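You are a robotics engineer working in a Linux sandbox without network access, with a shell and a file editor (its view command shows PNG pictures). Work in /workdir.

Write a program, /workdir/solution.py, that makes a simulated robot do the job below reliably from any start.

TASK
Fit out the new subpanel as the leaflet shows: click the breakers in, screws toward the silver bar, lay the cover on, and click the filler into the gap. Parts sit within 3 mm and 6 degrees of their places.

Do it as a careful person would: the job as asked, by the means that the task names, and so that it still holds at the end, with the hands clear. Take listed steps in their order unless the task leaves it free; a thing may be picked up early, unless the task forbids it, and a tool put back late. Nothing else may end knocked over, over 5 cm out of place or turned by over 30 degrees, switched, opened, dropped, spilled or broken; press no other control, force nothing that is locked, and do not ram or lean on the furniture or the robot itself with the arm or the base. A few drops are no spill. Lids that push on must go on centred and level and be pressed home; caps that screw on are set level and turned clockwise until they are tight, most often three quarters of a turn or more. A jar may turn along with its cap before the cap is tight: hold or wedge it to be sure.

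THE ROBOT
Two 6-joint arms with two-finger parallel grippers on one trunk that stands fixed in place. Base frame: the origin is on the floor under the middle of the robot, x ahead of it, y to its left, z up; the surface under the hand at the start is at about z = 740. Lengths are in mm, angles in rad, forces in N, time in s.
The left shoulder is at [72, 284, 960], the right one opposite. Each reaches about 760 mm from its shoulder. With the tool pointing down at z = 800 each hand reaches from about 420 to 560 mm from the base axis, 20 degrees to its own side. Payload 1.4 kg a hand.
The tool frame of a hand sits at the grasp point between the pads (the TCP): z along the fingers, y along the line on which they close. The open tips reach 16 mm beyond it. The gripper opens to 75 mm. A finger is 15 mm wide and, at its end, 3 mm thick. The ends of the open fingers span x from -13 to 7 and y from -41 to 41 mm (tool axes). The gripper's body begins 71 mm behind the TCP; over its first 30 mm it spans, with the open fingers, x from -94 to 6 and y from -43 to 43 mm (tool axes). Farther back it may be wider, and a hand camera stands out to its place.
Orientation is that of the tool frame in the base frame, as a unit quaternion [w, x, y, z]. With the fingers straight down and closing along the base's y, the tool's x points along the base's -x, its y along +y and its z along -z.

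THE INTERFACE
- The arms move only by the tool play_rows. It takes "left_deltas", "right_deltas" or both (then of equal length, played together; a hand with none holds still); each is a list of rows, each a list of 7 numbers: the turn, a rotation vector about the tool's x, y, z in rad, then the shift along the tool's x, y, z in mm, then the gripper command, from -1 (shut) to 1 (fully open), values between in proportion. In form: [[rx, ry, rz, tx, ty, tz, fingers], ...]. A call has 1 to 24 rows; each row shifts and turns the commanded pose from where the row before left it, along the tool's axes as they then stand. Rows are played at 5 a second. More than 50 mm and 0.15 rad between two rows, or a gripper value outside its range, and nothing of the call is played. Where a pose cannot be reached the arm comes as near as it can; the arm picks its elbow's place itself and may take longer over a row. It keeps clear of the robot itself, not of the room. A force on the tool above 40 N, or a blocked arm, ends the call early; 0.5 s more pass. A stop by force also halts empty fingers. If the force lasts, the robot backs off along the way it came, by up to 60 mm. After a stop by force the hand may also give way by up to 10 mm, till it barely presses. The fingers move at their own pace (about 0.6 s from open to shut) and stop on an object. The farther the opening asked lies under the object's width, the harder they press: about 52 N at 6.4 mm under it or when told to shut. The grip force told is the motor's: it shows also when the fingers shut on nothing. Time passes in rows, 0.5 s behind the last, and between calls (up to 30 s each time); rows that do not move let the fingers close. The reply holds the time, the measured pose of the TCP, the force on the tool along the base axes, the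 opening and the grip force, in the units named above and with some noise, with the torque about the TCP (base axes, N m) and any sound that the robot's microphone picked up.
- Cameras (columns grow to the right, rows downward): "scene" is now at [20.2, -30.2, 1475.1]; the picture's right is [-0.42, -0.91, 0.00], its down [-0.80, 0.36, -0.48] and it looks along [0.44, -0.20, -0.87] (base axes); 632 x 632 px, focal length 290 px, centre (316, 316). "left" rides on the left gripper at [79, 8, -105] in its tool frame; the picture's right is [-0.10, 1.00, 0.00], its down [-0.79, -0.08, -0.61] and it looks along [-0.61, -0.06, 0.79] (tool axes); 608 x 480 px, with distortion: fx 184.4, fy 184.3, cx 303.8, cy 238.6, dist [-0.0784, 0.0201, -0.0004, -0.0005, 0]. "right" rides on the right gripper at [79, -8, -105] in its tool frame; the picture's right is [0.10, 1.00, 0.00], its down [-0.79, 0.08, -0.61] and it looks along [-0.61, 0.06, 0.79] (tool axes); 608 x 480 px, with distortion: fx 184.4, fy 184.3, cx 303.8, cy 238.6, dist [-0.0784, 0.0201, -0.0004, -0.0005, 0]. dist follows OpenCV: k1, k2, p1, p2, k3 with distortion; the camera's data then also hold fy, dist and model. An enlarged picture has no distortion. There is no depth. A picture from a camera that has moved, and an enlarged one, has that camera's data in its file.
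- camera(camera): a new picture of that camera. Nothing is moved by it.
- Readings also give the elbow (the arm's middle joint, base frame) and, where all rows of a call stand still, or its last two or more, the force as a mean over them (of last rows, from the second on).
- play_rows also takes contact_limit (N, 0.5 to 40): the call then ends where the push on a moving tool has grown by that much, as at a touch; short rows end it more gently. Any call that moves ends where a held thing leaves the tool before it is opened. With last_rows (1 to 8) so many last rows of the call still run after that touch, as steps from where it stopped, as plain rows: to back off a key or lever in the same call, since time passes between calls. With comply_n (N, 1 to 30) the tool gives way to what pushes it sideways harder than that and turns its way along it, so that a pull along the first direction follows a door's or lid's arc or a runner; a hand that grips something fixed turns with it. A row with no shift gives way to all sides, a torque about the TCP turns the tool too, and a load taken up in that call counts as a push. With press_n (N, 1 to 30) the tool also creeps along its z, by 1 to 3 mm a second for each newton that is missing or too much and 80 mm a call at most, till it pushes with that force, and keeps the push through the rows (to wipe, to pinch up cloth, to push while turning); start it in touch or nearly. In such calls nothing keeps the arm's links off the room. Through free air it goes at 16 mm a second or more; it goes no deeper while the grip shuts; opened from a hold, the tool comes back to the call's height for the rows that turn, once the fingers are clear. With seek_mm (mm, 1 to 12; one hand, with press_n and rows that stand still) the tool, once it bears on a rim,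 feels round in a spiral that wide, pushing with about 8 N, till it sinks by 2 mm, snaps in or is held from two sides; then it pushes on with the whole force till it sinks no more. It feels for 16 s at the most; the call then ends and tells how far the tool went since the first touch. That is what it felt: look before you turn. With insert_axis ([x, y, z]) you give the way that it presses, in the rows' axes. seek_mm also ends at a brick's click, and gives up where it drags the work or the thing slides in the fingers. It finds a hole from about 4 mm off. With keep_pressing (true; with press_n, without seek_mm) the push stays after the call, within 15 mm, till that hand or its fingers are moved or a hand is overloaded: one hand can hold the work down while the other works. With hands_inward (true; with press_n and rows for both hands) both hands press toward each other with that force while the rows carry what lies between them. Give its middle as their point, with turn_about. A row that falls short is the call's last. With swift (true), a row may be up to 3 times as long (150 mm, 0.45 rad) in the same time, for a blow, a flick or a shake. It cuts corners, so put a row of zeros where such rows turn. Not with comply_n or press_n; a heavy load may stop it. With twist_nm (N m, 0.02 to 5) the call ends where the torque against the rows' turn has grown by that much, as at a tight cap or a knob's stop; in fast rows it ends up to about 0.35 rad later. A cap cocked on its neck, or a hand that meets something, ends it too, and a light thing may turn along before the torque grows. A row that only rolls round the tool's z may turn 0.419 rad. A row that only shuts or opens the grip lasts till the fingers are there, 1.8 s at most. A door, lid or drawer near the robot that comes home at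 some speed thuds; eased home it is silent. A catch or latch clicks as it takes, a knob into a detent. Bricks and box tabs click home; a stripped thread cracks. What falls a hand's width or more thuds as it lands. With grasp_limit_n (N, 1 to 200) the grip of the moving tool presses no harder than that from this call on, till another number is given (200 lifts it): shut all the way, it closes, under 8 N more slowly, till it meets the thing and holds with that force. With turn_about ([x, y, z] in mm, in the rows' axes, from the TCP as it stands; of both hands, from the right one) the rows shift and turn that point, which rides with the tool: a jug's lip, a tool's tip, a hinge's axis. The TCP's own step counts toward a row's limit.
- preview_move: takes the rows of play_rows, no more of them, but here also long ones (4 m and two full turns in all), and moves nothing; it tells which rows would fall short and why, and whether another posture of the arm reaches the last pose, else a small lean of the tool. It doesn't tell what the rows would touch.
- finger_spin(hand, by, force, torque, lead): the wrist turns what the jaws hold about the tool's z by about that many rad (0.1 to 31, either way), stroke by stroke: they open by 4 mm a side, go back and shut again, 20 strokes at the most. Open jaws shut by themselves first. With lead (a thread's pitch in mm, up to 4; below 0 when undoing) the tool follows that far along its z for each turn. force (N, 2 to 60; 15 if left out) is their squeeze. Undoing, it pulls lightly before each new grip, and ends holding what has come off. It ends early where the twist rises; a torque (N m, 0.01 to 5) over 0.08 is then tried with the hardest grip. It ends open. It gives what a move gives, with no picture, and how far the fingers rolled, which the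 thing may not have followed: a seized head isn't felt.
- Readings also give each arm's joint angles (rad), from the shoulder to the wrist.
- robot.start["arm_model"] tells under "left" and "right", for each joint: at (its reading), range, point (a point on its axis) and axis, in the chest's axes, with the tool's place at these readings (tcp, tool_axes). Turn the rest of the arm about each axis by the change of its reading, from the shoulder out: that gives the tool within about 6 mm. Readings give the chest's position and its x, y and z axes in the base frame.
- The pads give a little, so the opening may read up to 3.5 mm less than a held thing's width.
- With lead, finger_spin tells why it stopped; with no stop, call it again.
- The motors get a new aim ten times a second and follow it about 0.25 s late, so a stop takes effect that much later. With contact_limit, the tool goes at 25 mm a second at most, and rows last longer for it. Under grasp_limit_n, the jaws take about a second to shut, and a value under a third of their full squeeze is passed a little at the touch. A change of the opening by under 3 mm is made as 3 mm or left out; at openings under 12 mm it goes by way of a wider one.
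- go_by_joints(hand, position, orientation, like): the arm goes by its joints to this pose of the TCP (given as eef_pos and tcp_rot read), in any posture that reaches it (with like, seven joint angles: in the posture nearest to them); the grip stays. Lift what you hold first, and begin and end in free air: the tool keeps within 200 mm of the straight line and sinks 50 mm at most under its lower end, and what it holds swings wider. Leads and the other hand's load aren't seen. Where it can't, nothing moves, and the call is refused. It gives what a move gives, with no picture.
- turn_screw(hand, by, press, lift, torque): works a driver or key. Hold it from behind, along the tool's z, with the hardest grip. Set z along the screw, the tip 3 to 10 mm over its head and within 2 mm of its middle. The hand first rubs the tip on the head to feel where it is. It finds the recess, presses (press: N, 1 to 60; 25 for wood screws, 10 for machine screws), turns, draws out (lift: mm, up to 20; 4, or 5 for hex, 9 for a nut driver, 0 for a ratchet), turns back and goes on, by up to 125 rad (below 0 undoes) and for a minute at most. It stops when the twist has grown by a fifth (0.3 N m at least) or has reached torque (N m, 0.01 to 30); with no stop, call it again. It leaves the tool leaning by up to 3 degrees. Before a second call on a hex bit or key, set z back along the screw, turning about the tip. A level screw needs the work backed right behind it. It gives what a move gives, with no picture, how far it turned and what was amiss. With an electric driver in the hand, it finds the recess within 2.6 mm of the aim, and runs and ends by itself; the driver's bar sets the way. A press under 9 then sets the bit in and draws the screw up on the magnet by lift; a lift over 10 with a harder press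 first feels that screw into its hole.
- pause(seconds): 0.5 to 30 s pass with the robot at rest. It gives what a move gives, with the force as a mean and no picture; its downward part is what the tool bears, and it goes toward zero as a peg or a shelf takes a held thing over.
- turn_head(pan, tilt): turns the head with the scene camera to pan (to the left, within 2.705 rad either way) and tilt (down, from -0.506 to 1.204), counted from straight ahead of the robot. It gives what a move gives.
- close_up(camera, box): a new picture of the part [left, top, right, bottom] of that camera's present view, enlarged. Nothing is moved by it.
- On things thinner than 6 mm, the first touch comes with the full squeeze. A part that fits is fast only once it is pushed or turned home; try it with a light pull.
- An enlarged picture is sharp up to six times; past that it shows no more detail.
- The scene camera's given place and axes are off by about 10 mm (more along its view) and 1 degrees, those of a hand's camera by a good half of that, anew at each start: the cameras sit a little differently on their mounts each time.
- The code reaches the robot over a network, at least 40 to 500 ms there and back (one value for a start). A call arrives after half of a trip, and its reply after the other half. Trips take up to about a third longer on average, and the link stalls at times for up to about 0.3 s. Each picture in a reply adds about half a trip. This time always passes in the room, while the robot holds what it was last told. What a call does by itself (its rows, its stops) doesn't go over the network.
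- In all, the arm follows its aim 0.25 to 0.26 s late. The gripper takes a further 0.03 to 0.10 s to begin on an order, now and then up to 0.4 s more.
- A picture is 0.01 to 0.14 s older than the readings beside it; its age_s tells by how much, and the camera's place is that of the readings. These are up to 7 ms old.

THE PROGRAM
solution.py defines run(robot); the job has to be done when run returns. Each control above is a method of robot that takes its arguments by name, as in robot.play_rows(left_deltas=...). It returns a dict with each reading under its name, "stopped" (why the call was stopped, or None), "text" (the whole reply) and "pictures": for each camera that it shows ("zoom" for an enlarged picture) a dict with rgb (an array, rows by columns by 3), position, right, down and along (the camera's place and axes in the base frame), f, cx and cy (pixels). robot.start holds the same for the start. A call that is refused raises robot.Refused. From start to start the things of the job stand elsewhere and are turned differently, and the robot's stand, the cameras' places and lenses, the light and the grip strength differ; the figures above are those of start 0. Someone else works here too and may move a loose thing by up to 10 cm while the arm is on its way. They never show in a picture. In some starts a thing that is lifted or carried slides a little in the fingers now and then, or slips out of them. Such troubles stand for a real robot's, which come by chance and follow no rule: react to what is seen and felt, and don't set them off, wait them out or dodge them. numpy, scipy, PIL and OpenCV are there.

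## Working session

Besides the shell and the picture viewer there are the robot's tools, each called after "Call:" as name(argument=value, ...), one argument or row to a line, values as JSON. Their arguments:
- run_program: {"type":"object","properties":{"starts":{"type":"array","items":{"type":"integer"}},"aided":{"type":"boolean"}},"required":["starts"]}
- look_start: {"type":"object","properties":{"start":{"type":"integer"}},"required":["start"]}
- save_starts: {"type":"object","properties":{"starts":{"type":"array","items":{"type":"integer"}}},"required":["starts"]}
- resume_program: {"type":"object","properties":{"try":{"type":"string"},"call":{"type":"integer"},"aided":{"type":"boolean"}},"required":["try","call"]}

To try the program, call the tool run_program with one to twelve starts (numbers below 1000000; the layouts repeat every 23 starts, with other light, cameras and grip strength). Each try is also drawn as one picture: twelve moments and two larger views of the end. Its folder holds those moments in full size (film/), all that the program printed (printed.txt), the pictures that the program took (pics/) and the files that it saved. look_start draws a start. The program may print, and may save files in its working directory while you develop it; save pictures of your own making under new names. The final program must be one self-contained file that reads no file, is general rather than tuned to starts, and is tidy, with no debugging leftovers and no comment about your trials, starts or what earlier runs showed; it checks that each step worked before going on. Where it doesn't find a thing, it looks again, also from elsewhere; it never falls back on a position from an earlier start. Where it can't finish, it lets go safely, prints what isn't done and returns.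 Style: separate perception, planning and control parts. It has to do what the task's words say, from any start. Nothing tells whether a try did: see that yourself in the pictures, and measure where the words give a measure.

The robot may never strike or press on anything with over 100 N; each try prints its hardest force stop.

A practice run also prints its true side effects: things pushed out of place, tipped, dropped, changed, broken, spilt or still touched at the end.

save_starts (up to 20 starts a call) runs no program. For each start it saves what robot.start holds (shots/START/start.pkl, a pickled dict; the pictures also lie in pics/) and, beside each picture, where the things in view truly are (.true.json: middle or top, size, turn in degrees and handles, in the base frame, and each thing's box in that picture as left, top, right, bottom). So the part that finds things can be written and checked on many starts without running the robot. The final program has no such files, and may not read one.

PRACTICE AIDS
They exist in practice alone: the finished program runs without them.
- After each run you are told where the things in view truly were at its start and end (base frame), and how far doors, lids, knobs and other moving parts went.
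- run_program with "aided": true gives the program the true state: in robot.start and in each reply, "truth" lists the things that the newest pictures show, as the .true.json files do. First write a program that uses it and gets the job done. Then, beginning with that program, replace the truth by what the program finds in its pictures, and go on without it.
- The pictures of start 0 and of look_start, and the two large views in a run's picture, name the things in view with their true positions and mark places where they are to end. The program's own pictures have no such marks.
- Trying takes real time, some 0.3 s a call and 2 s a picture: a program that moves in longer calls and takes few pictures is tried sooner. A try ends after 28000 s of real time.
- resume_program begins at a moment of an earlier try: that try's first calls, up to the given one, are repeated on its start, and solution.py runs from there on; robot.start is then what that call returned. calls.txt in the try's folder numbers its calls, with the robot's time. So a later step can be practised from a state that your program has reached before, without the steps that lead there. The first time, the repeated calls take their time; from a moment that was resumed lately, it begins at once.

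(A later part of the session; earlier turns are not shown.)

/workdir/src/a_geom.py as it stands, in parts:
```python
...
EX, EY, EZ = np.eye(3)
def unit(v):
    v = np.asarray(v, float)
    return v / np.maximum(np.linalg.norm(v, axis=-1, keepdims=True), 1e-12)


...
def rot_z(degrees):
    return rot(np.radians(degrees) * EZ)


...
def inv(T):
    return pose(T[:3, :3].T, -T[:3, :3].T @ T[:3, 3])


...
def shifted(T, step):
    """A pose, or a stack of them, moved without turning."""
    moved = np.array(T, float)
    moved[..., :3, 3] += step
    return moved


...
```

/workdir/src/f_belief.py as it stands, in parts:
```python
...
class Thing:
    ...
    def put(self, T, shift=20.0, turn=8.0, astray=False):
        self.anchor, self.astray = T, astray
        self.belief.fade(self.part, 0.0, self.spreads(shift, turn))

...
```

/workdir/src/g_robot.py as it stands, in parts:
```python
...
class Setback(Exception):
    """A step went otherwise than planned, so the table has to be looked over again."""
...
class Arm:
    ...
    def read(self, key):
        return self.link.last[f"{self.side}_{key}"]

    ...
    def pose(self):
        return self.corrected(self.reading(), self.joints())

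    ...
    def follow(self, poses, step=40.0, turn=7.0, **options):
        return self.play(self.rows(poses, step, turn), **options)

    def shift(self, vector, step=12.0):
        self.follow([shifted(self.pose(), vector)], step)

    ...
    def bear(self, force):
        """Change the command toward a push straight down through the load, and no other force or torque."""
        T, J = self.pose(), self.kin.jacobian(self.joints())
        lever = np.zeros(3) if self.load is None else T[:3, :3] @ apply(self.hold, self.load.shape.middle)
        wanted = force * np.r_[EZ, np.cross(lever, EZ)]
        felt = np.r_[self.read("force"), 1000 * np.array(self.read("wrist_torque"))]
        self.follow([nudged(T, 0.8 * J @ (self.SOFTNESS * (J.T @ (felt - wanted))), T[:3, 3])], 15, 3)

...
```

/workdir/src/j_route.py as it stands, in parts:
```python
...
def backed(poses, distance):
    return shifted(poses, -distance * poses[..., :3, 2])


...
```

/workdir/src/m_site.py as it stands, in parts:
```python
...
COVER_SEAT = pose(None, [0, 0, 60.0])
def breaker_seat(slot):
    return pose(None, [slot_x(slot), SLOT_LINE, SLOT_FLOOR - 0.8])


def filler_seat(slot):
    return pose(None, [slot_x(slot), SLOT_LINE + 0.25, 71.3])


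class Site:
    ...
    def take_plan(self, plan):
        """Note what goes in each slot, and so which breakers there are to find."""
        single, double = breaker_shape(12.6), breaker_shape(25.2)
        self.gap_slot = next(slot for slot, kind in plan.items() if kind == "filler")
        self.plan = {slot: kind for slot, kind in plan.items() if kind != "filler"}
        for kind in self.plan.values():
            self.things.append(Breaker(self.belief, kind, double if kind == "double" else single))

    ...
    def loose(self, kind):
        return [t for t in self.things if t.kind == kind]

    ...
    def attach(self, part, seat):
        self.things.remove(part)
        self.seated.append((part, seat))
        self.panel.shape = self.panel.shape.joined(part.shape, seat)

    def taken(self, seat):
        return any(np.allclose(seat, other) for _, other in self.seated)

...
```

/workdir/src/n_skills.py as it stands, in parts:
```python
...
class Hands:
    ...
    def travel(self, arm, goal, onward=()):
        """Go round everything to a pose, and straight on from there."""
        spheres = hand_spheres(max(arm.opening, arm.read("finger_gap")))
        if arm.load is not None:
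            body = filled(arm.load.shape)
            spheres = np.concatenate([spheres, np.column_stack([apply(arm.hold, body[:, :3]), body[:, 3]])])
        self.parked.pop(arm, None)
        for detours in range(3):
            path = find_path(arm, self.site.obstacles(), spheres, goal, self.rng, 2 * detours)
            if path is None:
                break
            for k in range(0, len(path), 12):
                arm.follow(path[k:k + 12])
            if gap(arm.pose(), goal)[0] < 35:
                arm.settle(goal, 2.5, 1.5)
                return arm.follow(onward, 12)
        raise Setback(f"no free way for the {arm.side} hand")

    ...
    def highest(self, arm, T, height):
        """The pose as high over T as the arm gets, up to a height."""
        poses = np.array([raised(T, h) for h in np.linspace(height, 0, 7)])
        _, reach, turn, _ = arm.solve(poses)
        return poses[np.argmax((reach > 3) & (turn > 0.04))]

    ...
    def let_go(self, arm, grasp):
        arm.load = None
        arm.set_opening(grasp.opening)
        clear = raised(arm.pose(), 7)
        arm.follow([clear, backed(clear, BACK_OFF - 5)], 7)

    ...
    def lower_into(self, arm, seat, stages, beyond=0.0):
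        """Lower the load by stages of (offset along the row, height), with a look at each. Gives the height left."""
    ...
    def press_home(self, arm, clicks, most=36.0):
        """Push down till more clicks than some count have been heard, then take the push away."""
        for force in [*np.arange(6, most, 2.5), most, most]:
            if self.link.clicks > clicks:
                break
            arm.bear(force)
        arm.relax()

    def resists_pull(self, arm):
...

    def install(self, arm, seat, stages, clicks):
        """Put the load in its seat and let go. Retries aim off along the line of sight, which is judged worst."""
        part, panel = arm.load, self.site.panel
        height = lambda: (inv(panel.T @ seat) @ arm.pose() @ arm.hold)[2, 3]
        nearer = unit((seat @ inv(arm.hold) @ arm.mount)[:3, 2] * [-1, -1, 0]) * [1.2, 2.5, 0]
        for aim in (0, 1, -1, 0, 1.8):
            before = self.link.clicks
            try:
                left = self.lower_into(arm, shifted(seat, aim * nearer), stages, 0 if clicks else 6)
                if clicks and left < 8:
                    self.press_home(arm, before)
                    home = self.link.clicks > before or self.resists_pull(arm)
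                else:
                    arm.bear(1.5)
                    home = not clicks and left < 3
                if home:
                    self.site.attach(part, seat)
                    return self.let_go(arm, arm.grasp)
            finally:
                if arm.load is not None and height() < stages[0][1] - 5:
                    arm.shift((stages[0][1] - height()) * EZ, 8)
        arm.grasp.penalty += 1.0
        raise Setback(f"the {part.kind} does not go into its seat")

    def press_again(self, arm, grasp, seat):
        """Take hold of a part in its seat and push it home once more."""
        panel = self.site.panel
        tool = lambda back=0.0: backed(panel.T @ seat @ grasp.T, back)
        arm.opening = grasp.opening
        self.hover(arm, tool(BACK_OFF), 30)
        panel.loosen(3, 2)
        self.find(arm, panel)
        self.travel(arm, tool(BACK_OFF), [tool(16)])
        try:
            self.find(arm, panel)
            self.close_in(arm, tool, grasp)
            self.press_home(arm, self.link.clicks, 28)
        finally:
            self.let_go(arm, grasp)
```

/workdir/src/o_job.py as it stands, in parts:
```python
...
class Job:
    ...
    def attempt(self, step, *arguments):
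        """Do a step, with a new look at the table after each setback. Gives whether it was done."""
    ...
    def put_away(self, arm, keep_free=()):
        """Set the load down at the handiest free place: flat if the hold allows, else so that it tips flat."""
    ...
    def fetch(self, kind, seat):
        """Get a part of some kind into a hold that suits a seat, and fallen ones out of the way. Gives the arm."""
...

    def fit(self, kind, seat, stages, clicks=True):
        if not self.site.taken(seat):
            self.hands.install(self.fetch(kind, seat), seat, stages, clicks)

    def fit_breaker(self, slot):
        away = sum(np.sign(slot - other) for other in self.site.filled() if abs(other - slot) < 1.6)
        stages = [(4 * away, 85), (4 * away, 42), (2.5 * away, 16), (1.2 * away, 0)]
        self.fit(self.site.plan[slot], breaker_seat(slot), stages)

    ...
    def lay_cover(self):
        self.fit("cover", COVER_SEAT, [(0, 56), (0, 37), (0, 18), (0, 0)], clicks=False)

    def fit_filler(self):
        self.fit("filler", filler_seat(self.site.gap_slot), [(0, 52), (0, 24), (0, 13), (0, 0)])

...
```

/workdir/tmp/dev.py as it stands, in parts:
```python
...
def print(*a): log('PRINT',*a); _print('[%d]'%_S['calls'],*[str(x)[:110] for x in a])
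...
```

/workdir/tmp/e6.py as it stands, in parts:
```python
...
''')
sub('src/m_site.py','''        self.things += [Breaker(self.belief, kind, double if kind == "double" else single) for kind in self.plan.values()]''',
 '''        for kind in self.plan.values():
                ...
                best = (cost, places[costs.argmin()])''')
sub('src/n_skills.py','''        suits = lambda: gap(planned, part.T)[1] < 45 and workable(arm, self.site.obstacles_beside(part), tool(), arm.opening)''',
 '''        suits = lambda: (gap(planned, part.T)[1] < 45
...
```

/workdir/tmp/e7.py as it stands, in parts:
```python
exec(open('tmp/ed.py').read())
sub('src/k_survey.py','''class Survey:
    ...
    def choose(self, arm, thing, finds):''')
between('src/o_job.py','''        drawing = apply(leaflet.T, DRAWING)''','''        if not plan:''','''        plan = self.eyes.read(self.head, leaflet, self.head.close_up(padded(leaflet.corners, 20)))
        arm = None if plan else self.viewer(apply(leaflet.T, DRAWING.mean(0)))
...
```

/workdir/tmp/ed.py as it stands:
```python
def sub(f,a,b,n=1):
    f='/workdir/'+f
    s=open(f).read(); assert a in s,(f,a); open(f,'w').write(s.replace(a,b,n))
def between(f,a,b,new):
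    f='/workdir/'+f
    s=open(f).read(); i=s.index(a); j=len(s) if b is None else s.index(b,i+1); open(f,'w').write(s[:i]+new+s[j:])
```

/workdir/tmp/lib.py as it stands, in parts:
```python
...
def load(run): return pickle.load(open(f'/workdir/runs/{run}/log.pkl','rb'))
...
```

```bash
cd /workdir && sed -n 1075,1080p runs/067_start52/calls.txt; python - <<'P'
exec(open('tmp/ed.py').read())
N,J,M='src/n_skills.py','src/o_job.py','src/m_site.py'
between(N,'    def install(self','    def press_again','''    def install(self, arm, seat, stages, catch, bias):
        """Put the load in its seat and let go, or else lift it out again. Gives whether it went in.

        It is pressed only if it sinks lower than its catch. The tries aim off along the line of sight, which is judged
        worst, round some bias toward the camera.
        """
        part, panel = arm.load, self.site.panel
        height = lambda: (inv(panel.T @ seat) @ arm.pose() @ arm.hold)[2, 3]
        nearer = unit((seat @ inv(arm.hold) @ arm.mount)[:3, 2] * [-1, -1, 0]) * [1.2, 2.5, 0]
        for aim in bias + np.array([0, 1, -1, 0, 1.8]):
            before = self.link.clicks
            try:
                left = self.lower_into(arm, shifted(seat, aim * nearer), stages, 0 if catch else 6)
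                pressed = catch and left < catch
                if pressed:
                    self.press_home(arm, before)
                    home = self.link.clicks > before or self.resists_pull(arm)
                else:
                    arm.bear(1.5)
                    home = not catch and left < 3
                if home:
                    self.site.attach(part, seat)
                    self.let_go(arm, arm.grasp)
                    return True
            finally:
                if arm.load is not None and height() < stages[0][1] - 5:
                    arm.shift((stages[0][1] - height()) * EZ, 8)
            if pressed and part is self.site.filler:
                break  # Its handle is so small that a push may have turned it in the fingers.
        arm.grasp.penalty += 1.0
        return False

''')
sub(N,'''            if path is None:
                break
''','''            if path is None:
                arm.follow([self.highest(arm, backed(arm.pose(), 15), 30)], 12)
                break
''')
between(J,'    def fit(self, kind','    def fit_breaker','''    def fit(self, kind, seat, stages, catch=0.0, bias=0.0):
        """Bring a part to its seat. If it does not go in, it is set down, to be picked up afresh."""
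        if not self.site.taken(seat):
            arm = self.fetch(kind, seat)
            if not self.hands.install(arm, seat, stages, catch, bias):
                self.put_away(arm)
                raise Setback(f"the {kind} does not go into its seat")

''')
sub(J,'''breaker_seat(slot), stages)''','''breaker_seat(slot), stages, catch=8.0)''')
sub(J,''', (0, 18), (0, 0)], clicks=False)''',''', (0, 18), (0, 0)])''')
sub(J,'''        self.fit("filler", filler_seat(self.site.gap_slot), [(0, 52), (0, 24), (0, 13), (0, 0)])''','''        self.lay_cover()
        self.fit("filler", filler_seat(self.site.gap_slot), [(0, 52), (0, 24), (0, 13), (0, 0)], catch=4.5, bias=0.5)''')
P
cat > tmp/cfg_adopt.py <<'P'
ADOPT={40:(1416.9,(544,-71,-89)),52:(None,(462,-52,-93))}
def true_rel(job):
    t=job.link.last.get('truth') or []; t=t['things'] if isinstance(t,dict) else t
    g=lambda n:next((x for x in t if x['name']==n and 'centre' in x),None)
    f,p,c=g('filler plate'),g('new subpanel'),g('subpanel cover')
    if not (f and p and c): return ''
    R=rot_z(-p['yaw'] if 'yaw' in p else -p['turn']); seat=filler_seat(job.site.gap_slot)[:3,3]
    a=R@(np.array(f['centre'])-p['centre']); b=R@(np.array(c['centre'])-p['centre'])
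    return 'TRUE %s tilt %s cover %s'%(a-[seat[0],seat[1],47],f.get('tilt'),b-[0,0,36])
_rel=rel
def rel(a): return _rel(a)+' '+true_rel(_S['job'])
def run(robot):
    n=40 if abs(robot.start['time']-1416.9)<1 else 52
    class R: start=pickle.load(open(f'/workdir/shots/{n}/start.pkl','rb'))
    _S['job']=job=Job(R); job.link.robot=robot; job.link.last.update(robot.start); site=job.site
    site.take_plan({1.5:'double',3:'twenty',4:'fifteen',5:'ground fault',6:'twenty',7:'filler',8:'fifteen',9:'fifteen',10:'twenty'})
    x,y,h=ADOPT[n][1]; site.panel.put(pose(rot_z(h),[x,y,740]),8,2)
    for slot,kind in site.plan.items(): site.attach(site.loose(kind)[0],breaker_seat(slot))
    site.attach(site.cover,COVER_SEAT); job.link.clicks=8
    try:
        job.attempt(job.prepare); job.panel_judged=site.panel.T; job.slots=list(site.plan)
        log(str(job.link.last.get('truth'))[:900])
        CFG.get('then',Job.run)(job)
    except Exception: log(traceback.format_exc()); _print(traceback.format_exc()[-500:])
P
python - <<'P'
import json; print(str(json.load(open('/workdir/shots/52/pics/000_scene.true.json')))[:900])
P
grep -n "def read_plan" -A30 src/*.py | cut -d- -f3- | tail -14; grep -n "def slot_x" -A3 src/d_parts.py
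```

```text
1075 1346.3 s play_rows
1076 1351.3 s play_rows
1077 1352.1 s play_rows
1078 1353.2 s turn_head
1079 1353.3 s close_up
1080 1353.4 s close_up
{'time_s': 0.0, 'things': [{'name': 'new subpanel', 'centre': [578.0, -34.0, 774.0], 'size': [304.0, 200.0, 69.0], 'yaw': -88.0, 'tilt': 0, 'foot_top_z': [740.0, 809.0], 'box': [266, 227, 360, 293]}, {'name': 'subpanel cover', 'centre': [782.0, 345.0, 750.0], 'size': [314.0, 210.0, 21.0], 'yaw': 74.0, 'tilt': 0, 'foot_top_z': [740.0, 761.0], 'box': [163, 206, 258, 257]}, {'name': 'double breaker', 'centre': [423.0, 402.0, 765.0], 'size': [50.0, 76.0, 75.0], 'yaw': -14.0, 'tilt': 90, 'foot_top_z': [740.0, 790.0], 'box': [161, 296, 196, 326]}, {'name': 'twenty amp breaker', 'centre': [354.0, 190.0, 752.0], 'size': [25.0, 76.0, 75.0], 'yaw': 37.0, 'tilt': 90, 'foot_top_z': [740.0, 765.0], 'box': [234, 313, 261, 339]}, {'name': 'fifteen amp breaker', 'centre': [331.0, -514.0, 752.0], 'size': [25.0, 76.0, 75.0], 'yaw': 53.0, 'tilt': 90, 'foot_top_z': [740.0, 765.0], 'box': [450, 303, 482, 329
src/e2_colour.py:66:def read_plan(view, sheet):
    """The kind of part for each slot, a double one halfway between its two; None if the drawing is not clear."""
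    misfits = np.linalg.norm(np.array([*drawn_slots(view, sheet)])[:, None] - [*DRAWN.values()], axis=2)
    plan, free = {}, {slot: [*DRAWN][k] for slot, k in zip(SLOTS, misfits.argmin(1))}
    while free:
        slot = min(free)
        kind = free.pop(slot)
        if kind == "double" and free.pop(slot + 1, None) != kind:
            return None
        plan[slot + 0.5 * (kind == "double")] = kind
    return plan if misfits.min(1).max() < 0.3 and [*plan.values()].count("filler") == 1 else None
17:def slot_x(number):
18-    return (number - 5.5) * PITCH
19-
20-
```

```bash
cd /workdir && cat mk.sh && cat src/o_job.py && cat src/m_site.py
```

```text
#!/bin/bash
cd /workdir
python - "$@" <<'P'
import sys
order='a_geom b_kin c_track d_parts e_hand e2_colour f_belief h_eyes k_survey k2_hunt i_plan j_route l_push m_site g_robot n_skills o_job'.split()
parts=[open(f'src/{f}.py').read().strip('\n') for f in order]+[open(f).read() for f in sys.argv[1:]]
open('solution.py','w').write('\n\n\n'.join(parts)+'\n')
P
python -m py_compile solution.py
# ======================================================================================
# The job
# ======================================================================================

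class Job:
    TRIES_PER_STEP, SETBACKS_IN_ALL = 7, 36
    SEARCH_POINTS = cells((650, 370), (-150, 150, -450, 450))

    def __init__(self, robot):
        self.link, belief = Link(robot), Belief()
        self.head, self.arms = Head(self.link, belief), [Arm(self.link, belief, side) for side in ("left", "right")]
        self.site = Site(belief, self.arms)
        self.eyes = Eyes(belief, self.site.things)
        self.hands = Hands(self.link, self.site, self.eyes)
        self.stale, self.setbacks, self.tries = True, 0, 0
        self.record, self.panel_judged, self.slots = None, None, []

    def missing(self):
        held = [arm.load for arm in self.arms]
        return [t for t in self.site.things if t.anchor is None and t not in held]

    def fallen(self):
        return [t for t in self.site.placed() if t.astray]

    def viewer(self, point):
        """Bring the handiest hand's camera to bear on a point. Gives its arm, or None if neither can see it."""
        for arm in sorted(self.arms, key=lambda a: (a.load is not None, np.linalg.norm(point - a.kin.base))):
            if self.hands.lookout(arm, point) is not None:
                if arm.load is not None:
                    self.put_away(arm)
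                self.hands.view(arm, point)
                return arm
        return None

    def search(self, survey):
        """Find the small things that are missing, and check doubtful finds from close by."""
        missing = self.missing()
        doubtful = survey.find_small(missing)
        for thing in doubtful if self.tries < 2 else [t for t in missing if t.anchor is not None]:
            arm = self.viewer(thing.middle)
            if arm is None or self.eyes.look(arm, thing, least=0.53) is None:
                thing.lose()

    def look_near(self, point):
        """Search round a point of the table with a hand's camera."""
        point = np.r_[point[:2], TABLE]
        arm = self.viewer(point)
        if arm is not None:
            self.search(Survey.of_spot(self.eyes, arm, point))

    def look_for_fallen(self, thing, plan):
        """Search for a thing that does not lie flat on the table, where a plan view differs from the one on record."""
        site = self.site
        change = Change(self.record, Record(plan, site.placed()), site.panel)
        seats = [site.panel.T @ seat @ end for part, seat in site.seats() if part.shape is thing.shape
                 for end in (np.eye(4), HALF_TURN)]
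        for spot in change.spots(thing.lost_near, thing.shape.size):
            self.park_hands()
            picture = self.head.close_up(padded(spot[None], thing.shape.size))
            solids = self.eyes.screens(self.head, picture, thing)
            finds = Hunt(picture, change, spot, thing, solids, site.room_to_lie(thing)).finds(seats)
            if finds:
                thing.put(finds[0][1], astray=True)
                arm = self.viewer(thing.middle)
                if arm is not None:
                    self.eyes.look(arm, site.panel)
                    view = self.eyes.choose(arm, thing, finds)
                    if view and self.eyes.look(self.head, thing, picture) and self.eyes.look(arm, thing, view):
                        return
                thing.lose()

    def park_hands(self):
        for arm in self.arms:
            self.hands.park(arm, (80, 80, 100)[self.tries % 3])

    def read_leaflet(self):
        """Learn what goes in each slot: with the head's camera, or else with a hand's."""
        leaflet = self.site.leaflet
        drawing = padded(apply(leaflet.T, DRAWING), 15)
        plan = read_plan(self.head.close_up(drawing), leaflet.T)
        arm = None if plan else self.viewer(drawing.mean(0))
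        if arm is not None and self.eyes.look(arm, leaflet):
            plan = read_plan(self.eyes.shoot(arm, drawing, 15), leaflet.T)
        if not plan:
            leaflet.lose(leaflet.middle)
            raise Setback("cannot read the leaflet")
        self.site.take_plan(plan)

    def look_round(self):
        """Take the hands out of the way and find out where everything is."""
        site = self.site
        lost = lambda: [t for t in self.missing() if t.lost_near is not None]
        self.park_hands()
        survey = Survey.of_table(self.eyes, self.head, self.arms)
        for thing in site.placed():
            thing.loosen(4, 3)
            hidden = thing is site.panel and site.cover in lost() + self.fallen()
            if not survey.confirm(thing) and not hidden:
                thing.lose(thing.middle)
        sheets = sheet_places(self.head.overview(), site.leaflet.shape) if site.leaflet in self.missing() else []
        for T in sheets[:1]:
            survey.erase(apply(T, site.leaflet.shape.corners))
        for thing in (site.panel, site.cover):
            if thing in self.missing():
                survey.find_large(thing)
        survey.find_leaflet(site.leaflet, sheets)
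        if site.cover in lost() and site.panel.anchor is not None and self.record:
            self.look_for_fallen(site.cover, survey.view)
        if not {site.leaflet, site.panel, site.cover} & {*self.missing()}:
            if not site.plan:
                self.read_leaflet()
            self.search(survey)
            for thing in lost() if self.record else ():
                self.look_for_fallen(thing, survey.view)
            for point in [t.lost_near for t in lost()] + self.SEARCH_POINTS:
                if self.missing():
                    self.look_near(point)
        if lost() or {site.leaflet, site.panel, site.cover} & {*self.missing()}:
            raise Setback("not found: " + ", ".join(t.kind for t in self.missing()))
        if not self.fallen():
            self.record = Record(survey.view, site.placed())
        self.stale = False

    def attempt(self, step, *arguments):
        """Do a step, with a new look at the table after each setback. Gives whether it was done."""
        for self.tries in range(self.TRIES_PER_STEP):
            if self.setbacks >= self.SETBACKS_IN_ALL:
                break
            try:
                if self.stale:
                    self.look_round()
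                step(*arguments)
                return True
            except Setback as setback:
                print("Setback:", setback)
                self.stale, self.setbacks = True, self.setbacks + 1
        return False

    def prepare(self):
        for arm in self.arms:
            self.hands.calibrate(arm)
        self.site.mark_spots()

    def shove(self, thing, wish):
        """Slide a thing one stroke, if any helps, and note how well it follows a finger that presses on its top."""
        plan, start = self.site.push_for(thing, wish), thing.middle
        if plan is None:
            return False
        arm, face, tools, expected = plan
        if self.hands.push(thing, arm, face.drags, tools, expected) and face.on_top:
            share = np.linalg.norm(thing.middle - start) / np.linalg.norm(apply(expected, thing.shape.middle) - start)
            self.site.top_grip = np.clip(share ** 2, 0.05, 0.5)
        return True

    def put_away(self, arm, keep_free=()):
        """Set the load down at the handiest free place: flat if the hold allows, else so that it tips flat."""
        site, part = self.site, arm.load
        router, obstacles = site.router(part), site.obstacles(more=keep_free)
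        steps = router.route(router.holding(arm), np.zeros(len(router.holds)), obstacles, 1)[1]
        if steps:
            return self.hands.set_down(arm, steps[0][1])
        place = None if part is site.cover else site.leaning_place(arm, part, arm.grasp, arm.hold, obstacles)[1]
        if place is None:
            raise Setback(f"no place to set the {part.kind} down")
        self.hands.let_down(arm, place)
        self.look_near(part.lost_near)
        if part.anchor is None:
            self.look_round()

    def take_up(self, parts, goal, keep_free=(), set_downs=0):
        """Pick up the handiest of some like parts, or else slide one to where it is handier."""
        site, router, plans = self.site, self.site.router(parts[0]), []
        parts = [p for p in parts if p.anchor is not None]
        if not parts:
            raise Setback("the next part is not to be seen")
        for part in parts:
            among = [part.astray or not grasp.makeshift for _, grasp in router.holds]
            start = router.costs_at(part.T, site.obstacles_beside(part), among=among)
            cost, steps = router.route(start, goal, site.obstacles(part, more=keep_free), set_downs)
            if steps:
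                plans.append((cost, *router.holds[steps[0][0]], part))
            elif site.lies_oddly(part):
                plans.append((*site.odd_hold(part), part))
        cost, arm, grasp, part = min(plans, key=lambda plan: plan[0], default=(np.inf, None, None, None))
        if np.isfinite(cost):
            return self.hands.pick(arm, part, grasp)
        wishes = {p: site.toward_hands(p) for p in parts if not p.astray}
        if not any(self.shove(p, wishes[p]) for p in sorted(wishes, key=lambda p: wishes[p](p.T[None])[0])):
            for part in set(parts) - set(wishes):
                part.lose(part.middle)
            raise Setback(f"cannot get a good hold of the {parts[0].kind}")

    def fetch(self, kind, seat):
        """Get a part of some kind into a hold that suits a seat, and fallen ones out of the way. Gives the arm."""
        site = self.site
        for _ in range(30):
            self.make_panel_handy()
            if not self.fallen() and not self.record.shows(site.panel):
                self.look_round()
            site.sort_breakers()
            parts, target, arm = site.loose(kind), site.panel.T @ seat, self.hands.holder()
            router, fallen = site.router(parts[0]), self.fallen()
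            goal = router.costs_at(target, site.obstacles(*fallen), 80 if isinstance(parts[0], Breaker) else 55)
            if arm is None:
                if fallen and fallen[0] not in parts:
                    self.take_up(fallen[:1], np.zeros(len(site.router(fallen[0]).holds)), set_downs=1)
                else:
                    self.take_up(fallen[:1] or parts, goal)
                continue
            steps = []
            if arm.load in parts and not fallen:
                direct = workable(arm, site.obstacles(), target @ inv(arm.hold), arm.grasp.width + 6)
                steps = router.route(router.holding(arm), goal, site.obstacles(), 0 if direct else 1)[1]
            if not steps:
                self.put_away(arm)
            elif steps[0][1] is None:
                return arm
            else:
                self.hands.set_down(arm, steps[0][1])
        raise Setback(f"cannot get a good hold of the {kind}")

    def make_panel_handy(self):
        """Slide the panel to where its seats are in easy reach, unless it still stands as it was left."""
        site = self.site
        if self.panel_judged is not None and np.all(np.less(gap(self.panel_judged, site.panel.T), (25, 8))):
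            return
        goal = site.handy_panel_pose()
        for _ in range(20):
            if gap(goal, site.panel.T)[0] < 18:
                break
            lane, things = site.in_the_way(goal)
            arm = self.hands.holder()
            if arm is not None:
                self.put_away(arm, lane)
            elif things:
                self.take_up(things[:1], np.zeros(len(site.router(things[0]).holds)), lane, 1)
            elif not self.shove(site.panel, site.toward_pose(goal)):
                break
        self.panel_judged = site.panel.T

    def press_again(self, part, seat):
        router = self.site.router(part)
        costs = router.costs_at(self.site.panel.T @ seat, self.site.obstacles_round(seat))
        if np.isfinite(costs).any():
            self.hands.press_again(*router.holds[costs.argmin()], seat)

    def fit(self, kind, seat, stages, catch=0.0, bias=0.0):
        """Bring a part to its seat. If it does not go in, it is set down, to be picked up afresh."""
        if not self.site.taken(seat):
            arm = self.fetch(kind, seat)
            if not self.hands.install(arm, seat, stages, catch, bias):
                self.put_away(arm)
                raise Setback(f"the {kind} does not go into its seat")

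    def fit_breaker(self, slot):
        away = sum(np.sign(slot - other) for other in self.site.filled() if abs(other - slot) < 1.6)
        stages = [(4 * away, 85), (4 * away, 42), (2.5 * away, 16), (1.2 * away, 0)]
        self.fit(self.site.plan[slot], breaker_seat(slot), stages, catch=8.0)

    def secure(self):
        """If fewer clicks hold than there should be, press the parts again, the latest first."""
        clicked = [(part, seat) for part, seat in self.site.seated if part is not self.site.cover]
        for part, seat in reversed(clicked):
            if self.link.clicks < len(clicked) and (part is self.site.filler or self.site.cover in self.site.things):
                self.press_again(part, seat)
        self.link.clicks = len(clicked)

    def lay_cover(self):
        self.fit("cover", COVER_SEAT, [(0, 56), (0, 37), (0, 18), (0, 0)])

    def fit_filler(self):
        self.lay_cover()
        self.fit("filler", filler_seat(self.site.gap_slot), [(0, 52), (0, 24), (0, 13), (0, 0)], catch=4.5, bias=0.5)

    def clear_hands(self):
        arm = self.hands.holder()
        if arm is not None:
            self.put_away(arm)
        for arm in self.arms:
            self.hands.park(arm)

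    def choose_order(self):
        self.slots = self.site.slot_order()

    def assemble(self):
        site = self.site
        if not self.attempt(self.prepare):
            return
        self.attempt(self.make_panel_handy)
        self.attempt(self.choose_order)
        for slot in 2 * self.slots:
            if slot not in site.filled() and self.attempt(self.fit_breaker, slot):
                self.attempt(self.secure)
        if len(site.filled()) == len(site.plan) and self.attempt(self.lay_cover) and self.attempt(self.fit_filler):
            self.attempt(self.secure)

    def undone(self):
        site = self.site
        breakers = [f"the {kind} breaker in slot {int(slot)}"
                    for slot, kind in site.plan.items() if slot not in site.filled()]
        others = [f"the {part.kind}" for part in (site.cover, site.filler) if part in site.things]
        return (breakers if site.plan else ["all breakers"]) + others

    def run(self):
        self.assemble()
        self.stale, self.setbacks = False, 0
        self.attempt(self.clear_hands)
        undone = ", ".join(self.undone())
        print(f"Not done, still to go in: {undone}." if undone else "The subpanel is fitted out.")


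def run(robot):
    Job(robot).run()
# ======================================================================================
# Planning: the things on the table, and what to do with them next
# ======================================================================================

# The hands keep off the robot's own stand, and out of the room beyond the table.
BOUNDS = [Block((-200, 160), sym(420), (0, 900)), Block((950, 1100), sym(1500), (0, 2000))]
COVER_SEAT = pose(None, [0, 0, 60.0])


def breaker_seat(slot):
    return pose(None, [slot_x(slot), SLOT_LINE, SLOT_FLOOR - 0.8])


def filler_seat(slot):
    return pose(None, [slot_x(slot), SLOT_LINE + 0.25, 71.3])


class Site:
    """The things of the job. A part that is in its seat becomes a piece of the panel."""

    def __init__(self, belief, arms):
        self.belief, self.arms = belief, arms
        self.leaflet, self.panel = Thing(belief, "leaflet", leaflet_shape()), Thing(belief, "panel", panel_shape())
        self.cover, self.filler = Thing(belief, "cover", cover_shape()), Filler(belief, "filler", filler_shape())
        self.things = [self.leaflet, self.panel, self.cover, self.filler]
        self.plan, self.gap_slot, self.seated = {}, None, []
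        self.routers, self.all_holds, self.spots, self.top_grip = {}, {}, None, 0.5

    def take_plan(self, plan):
        """Note what goes in each slot, and so which breakers there are to find."""
        single, double = breaker_shape(12.6), breaker_shape(25.2)
        self.gap_slot = next(slot for slot, kind in plan.items() if kind == "filler")
        self.plan = {slot: kind for slot, kind in plan.items() if kind != "filler"}
        for kind in self.plan.values():
            self.things.append(Breaker(self.belief, kind, double if kind == "double" else single))

    def placed(self):
        return [t for t in self.things if t.anchor is not None]

    def loose(self, kind):
        return [t for t in self.things if t.kind == kind]

    def loose_breakers(self):
        return [t for t in self.things if isinstance(t, Breaker)]

    def sort_breakers(self):
        """Deal the kinds out anew among the loose breakers, by all that has been seen of them."""
        breakers = self.loose_breakers()
        costs = np.reshape([b.misfits[other.kind] + 1e3 * (b.shape is not other.shape) - 0.1 * (b is other)
                            for b in breakers for other in breakers], (len(breakers),) * 2)
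        for breaker, kind in zip(breakers, [breakers[k].kind for k in linear_sum_assignment(costs)[1]]):
            breaker.kind = kind

    def attach(self, part, seat):
        self.things.remove(part)
        self.seated.append((part, seat))
        self.panel.shape = self.panel.shape.joined(part.shape, seat)

    def taken(self, seat):
        return any(np.allclose(seat, other) for _, other in self.seated)

    def filled(self):
        return [slot for slot in self.plan if self.taken(breaker_seat(slot))]

    def obstacles(self, *but, more=()):
        blocks = [b.moved(T) for t, T in ((t, t.T) for t in self.placed() if t not in but) for b in t.shape.blocks]
        return Obstacles([*blocks, *more, *BOUNDS])

    def obstacles_beside(self, part):
        """The obstacles to picking a part up. What a fallen one lies on cannot reach up into it, so it gets leeway."""
        blocks = [b.moved(t.T) for t in self.placed() if t is not part for b in t.shape.blocks]
        leeway = pose(None, -EZ * part.astray * (25.0 if part is self.cover else 2.5))
        return Obstacles([*(b.moved(leeway) for b in blocks), *BOUNDS])

    def obstacles_round(self, seat):
        """The obstacles without the part in a seat."""
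        blocks = [b.moved(self.panel.T) for b in self.panel.shape.blocks if not np.allclose(b.frame, seat)]
        return self.obstacles(self.panel, more=blocks)

    def room_to_lie(self, part):
        """A measure of the room that a part has at a stack of poses. The panel's fins go into a breaker."""
        blocks = [b.moved(self.panel.T) for b in self.panel.shape.blocks if b.half[0] > HALF_FIN + 0.1]
        obstacles, body = self.obstacles(self.panel, more=blocks), filled(part.shape, 20)
        return lambda poses: obstacles.room(poses, body)

    def mark_spots(self):
        """Spots for setting things down: in easy reach, and between things that stand on the table."""
        y = np.concatenate([t.corners[:, 1] for t in self.placed()])
        grid = np.array(list(itertools.product(range(270, 586, 45), np.arange(y.min() + 60, y.max() - 80, 45))))
        reach = np.min([np.linalg.norm(grid - arm.kin.base[:2], axis=1) for arm in self.arms], 0)
        self.spots = grid[reach < 540]

    def router(self, part):
        if part.shape not in self.routers:
            rests = [UPRIGHT, ON_SIDE, ON_SIDE.T] if isinstance(part, Breaker) else [UPRIGHT]
            grasps = {"cover": cover_grasps, "filler": filler_grasps}.get(part.kind, breaker_grasps)(part.shape)
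            self.routers[part.shape] = Router(self.arms, part.shape, grasps, rests, self.spots)
        return self.routers[part.shape]

    def odd_hold(self, part):
        """For a part that lies in an odd way: the cost, arm and grasp of the best hold to lift it and tip it flat."""
        if part.shape not in self.all_holds:
            grasps = (odd_breaker_grasps if isinstance(part, Breaker) else odd_filler_grasps)(part.shape)
            self.all_holds[part.shape] = Holds(self.arms, self.router(part).grasps + grasps)
        holds, obstacles = self.all_holds[part.shape], self.obstacles(part)
        costs = holds.costs_at(part.T, self.obstacles_beside(part))
        options = [(3 * cost + self.leaning_place(arm, part, grasp, inv(grasp.T), obstacles, 2)[0], arm, grasp)
                   for cost, (arm, grasp) in zip(costs, holds.holds) if np.isfinite(cost)]
        return min(options, key=lambda option: option[0], default=(np.inf, None, None))

    def leaning_place(self, arm, part, grasp, hold, obstacles, spots=15):
        """The cost and the pose on the table from which a held part best tips into a usual way of lying."""
        room = obstacles.clearance(np.insert(self.spots, 2, TABLE + 30, 1)[:, None], 0.0, cap=120, table=False)
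        away = np.abs(np.linalg.norm(self.spots - arm.kin.base[:2], axis=1) - 400)
        best, edge = (np.inf, None), brink(self.spots, self.spots)
        ups = (POSTURES @ hold[:3, :3])[:, 2]
        rests = tipped(part.shape, ups)
        usual = np.maximum(rests[:, 2], np.abs(rests[:, 0]) if isinstance(part, Breaker) else -1)
        angles = np.arccos(np.minimum([usual, np.sum(ups * rests, 1)], 1))
        tipping = 3 * angles[0] + 2.5 * angles[1] + 4 * POSTURES[:, 2, 1] ** 2
        for k in np.argsort(0.3 * away + 100 * edge - room)[:spots]:
            turns = rot_z(heading(self.spots[k] - arm.kin.base[:2])) @ POSTURES @ hold[:3, :3]
            places = np.array([resting(part.shape, R, self.spots[k]) for R in turns])
            tools = places @ inv(hold)
            costs = tipping + strain(arm, tools) + crowding(arm, obstacles, tools, grasp)
            cost = costs.min() + shortfall(room[k], 55, 110) + edge[k]
            if cost < best[0]:
                best = (cost, places[costs.argmin()])
        return best

    def lies_oddly(self, part):
        usual = part.T[2, 2] > 0.9 or isinstance(part, Breaker) and abs(part.T[2, 0]) > 0.9
        return part is not self.cover and (part.astray or not usual)

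    def seats(self):
        """The seats that are still free, each with a part for it."""
        seats = [(kind, breaker_seat(slot)) for slot, kind in self.plan.items()]
        seats += [("cover", COVER_SEAT), ("filler", filler_seat(self.gap_slot))]
        return [(self.loose(kind)[0], seat) for kind, seat in seats if not self.taken(seat)]

    def handy_panel_pose(self):
        """Where the panel should stand so that every seat is in easy reach."""
        steps = np.array([(x, y, 0) for x in range(0, -161, -20) for y in (0, -30, 30)])
        places = shifted(np.tile(self.panel.T, (len(steps), 1, 1)), steps)
        worst = np.zeros(len(places))
        for part, seat in self.seats():
            costs = [strain(arm, places @ seat @ grasp.T, 80) + grasp.penalty + 2 * (1 + grasp.T[2, 2])
                     for arm, grasp in self.router(part).holds if grasp.T[2, 2] < -0.8]
            worst = np.maximum(worst, np.minimum(np.min(costs, 0), 5))
        distance = np.linalg.norm(steps, axis=1)
        return places[np.argmin(worst + 0.004 * distance + 0.3 * (distance > 0))]

    def slot_order(self):
        """The slots from one end of the row to the other, whichever way leaves the hands more room."""
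        def cost(order):
            total, before = 0.0, []
            for slot in order:
                part, T = self.loose(self.plan[slot])[0], self.panel.T @ breaker_seat(slot)
                obstacles = self.obstacles(*self.loose_breakers(), more=before)
                total += min(self.router(part).costs_at(T, obstacles, 80).min(), 9)
                before = before + [b.moved(T) for b in part.shape.blocks]
            return total
        return min(sorted(self.plan), sorted(self.plan, reverse=True), key=cost)

    def in_the_way(self, goal):
        """The lane that the panel sweeps on its way to a goal, and the loose things in it."""
        X, Y = np.abs(self.panel.shape.corners).max(0)[:2] + 12
        lane = [Block(sym(X), sym(Y), (0, 60), frame=blend(self.panel.T, goal, t)) for t in (0.25, 0.5, 0.75, 1)]
        things = [t for t in self.placed() if t not in (self.panel, self.leaflet)]
        body = filled(self.panel.shape, 10)
        way = np.array([blend(self.panel.T, goal, t) for t in np.linspace(0, 1, 9)])
        rooms = [Obstacles([b.moved(t.T) for b in t.shape.blocks]).room(way, body, table=False) for t in things]
        return lane, [t for t, room in zip(things, rooms) if room.min() < min(room[0] - 1, 14)]

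    def clear_to_slide(self, thing):
        """Tells at which of a stack of poses a thing keeps off the others, or is no closer to them than now."""
        body = filled(thing.shape)
        others = [Obstacles([b.moved(t.T) for b in t.shape.blocks]) for t in self.placed() if t is not thing]
        rooms = lambda poses: np.array([other.room(poses, body, table=False) for other in others])
        least = np.minimum(rooms(thing.T[None]) - 0.5, 8)
        return lambda poses: (rooms(poses) > least).all(0)

    def push_for(self, thing, wish):
        """The plan of the best push for a thing, or None."""
        blocks, length = thing.shape.blocks, {"panel": 130, "cover": 90, "filler": 30}.get(thing.kind, 50)
        if thing is self.panel:
            blocks = blocks[:4]
        faces = faces_of(thing, blocks, 16 if thing is self.panel else 14)
        others, clear = self.obstacles(thing), self.clear_to_slide(thing)
        return plan_push(self.arms, thing, faces, others, clear, wish, length, self.top_grip)

    def toward_hands(self, part):
        """A wish for a thing to lie nearer to an arm and in the open; of the cover, one end of its window first."""
        radius, obstacles = np.linalg.norm(np.ptp(part.corners, axis=0)[:2]) / 2.8, self.obstacles(part)
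        base = min((a.kin.base[:2] for a in self.arms), key=lambda b: np.linalg.norm(part.middle[:2] - b))
        ends = np.array([[x, SLOT_LINE, 0, 1] for x in sym(130)]).T
        low, high = self.spots.min(0), self.spots.max(0)

        def wish(poses):
            middles = (poses @ np.r_[part.shape.middle, 1])[:, :2]
            reach = np.linalg.norm(middles - base, axis=1)
            room = obstacles.room(poses, np.array([[*part.shape.middle, radius]]), cap=70, table=False)
            outside = np.linalg.norm(middles - np.clip(middles, low, high + [300, 0]), axis=1)
            cost = np.abs(reach - np.clip(reach, 330, 430)) + 0.5 * (70 - room) + outside
            if part is self.cover:
                cost += 2 * np.maximum(np.linalg.norm((poses @ ends)[:, :2] - base[:, None], axis=1).min(1) - 540, 0)
            return cost
        return wish

    def toward_pose(self, goal):
        def wish(poses):
            turn = np.linalg.norm(poses[:, :3, 0] - goal[:3, 0], axis=1)
            return np.linalg.norm(poses[:, :3, 3] - goal[:3, 3], axis=1) + 120 * turn
        return wish
```

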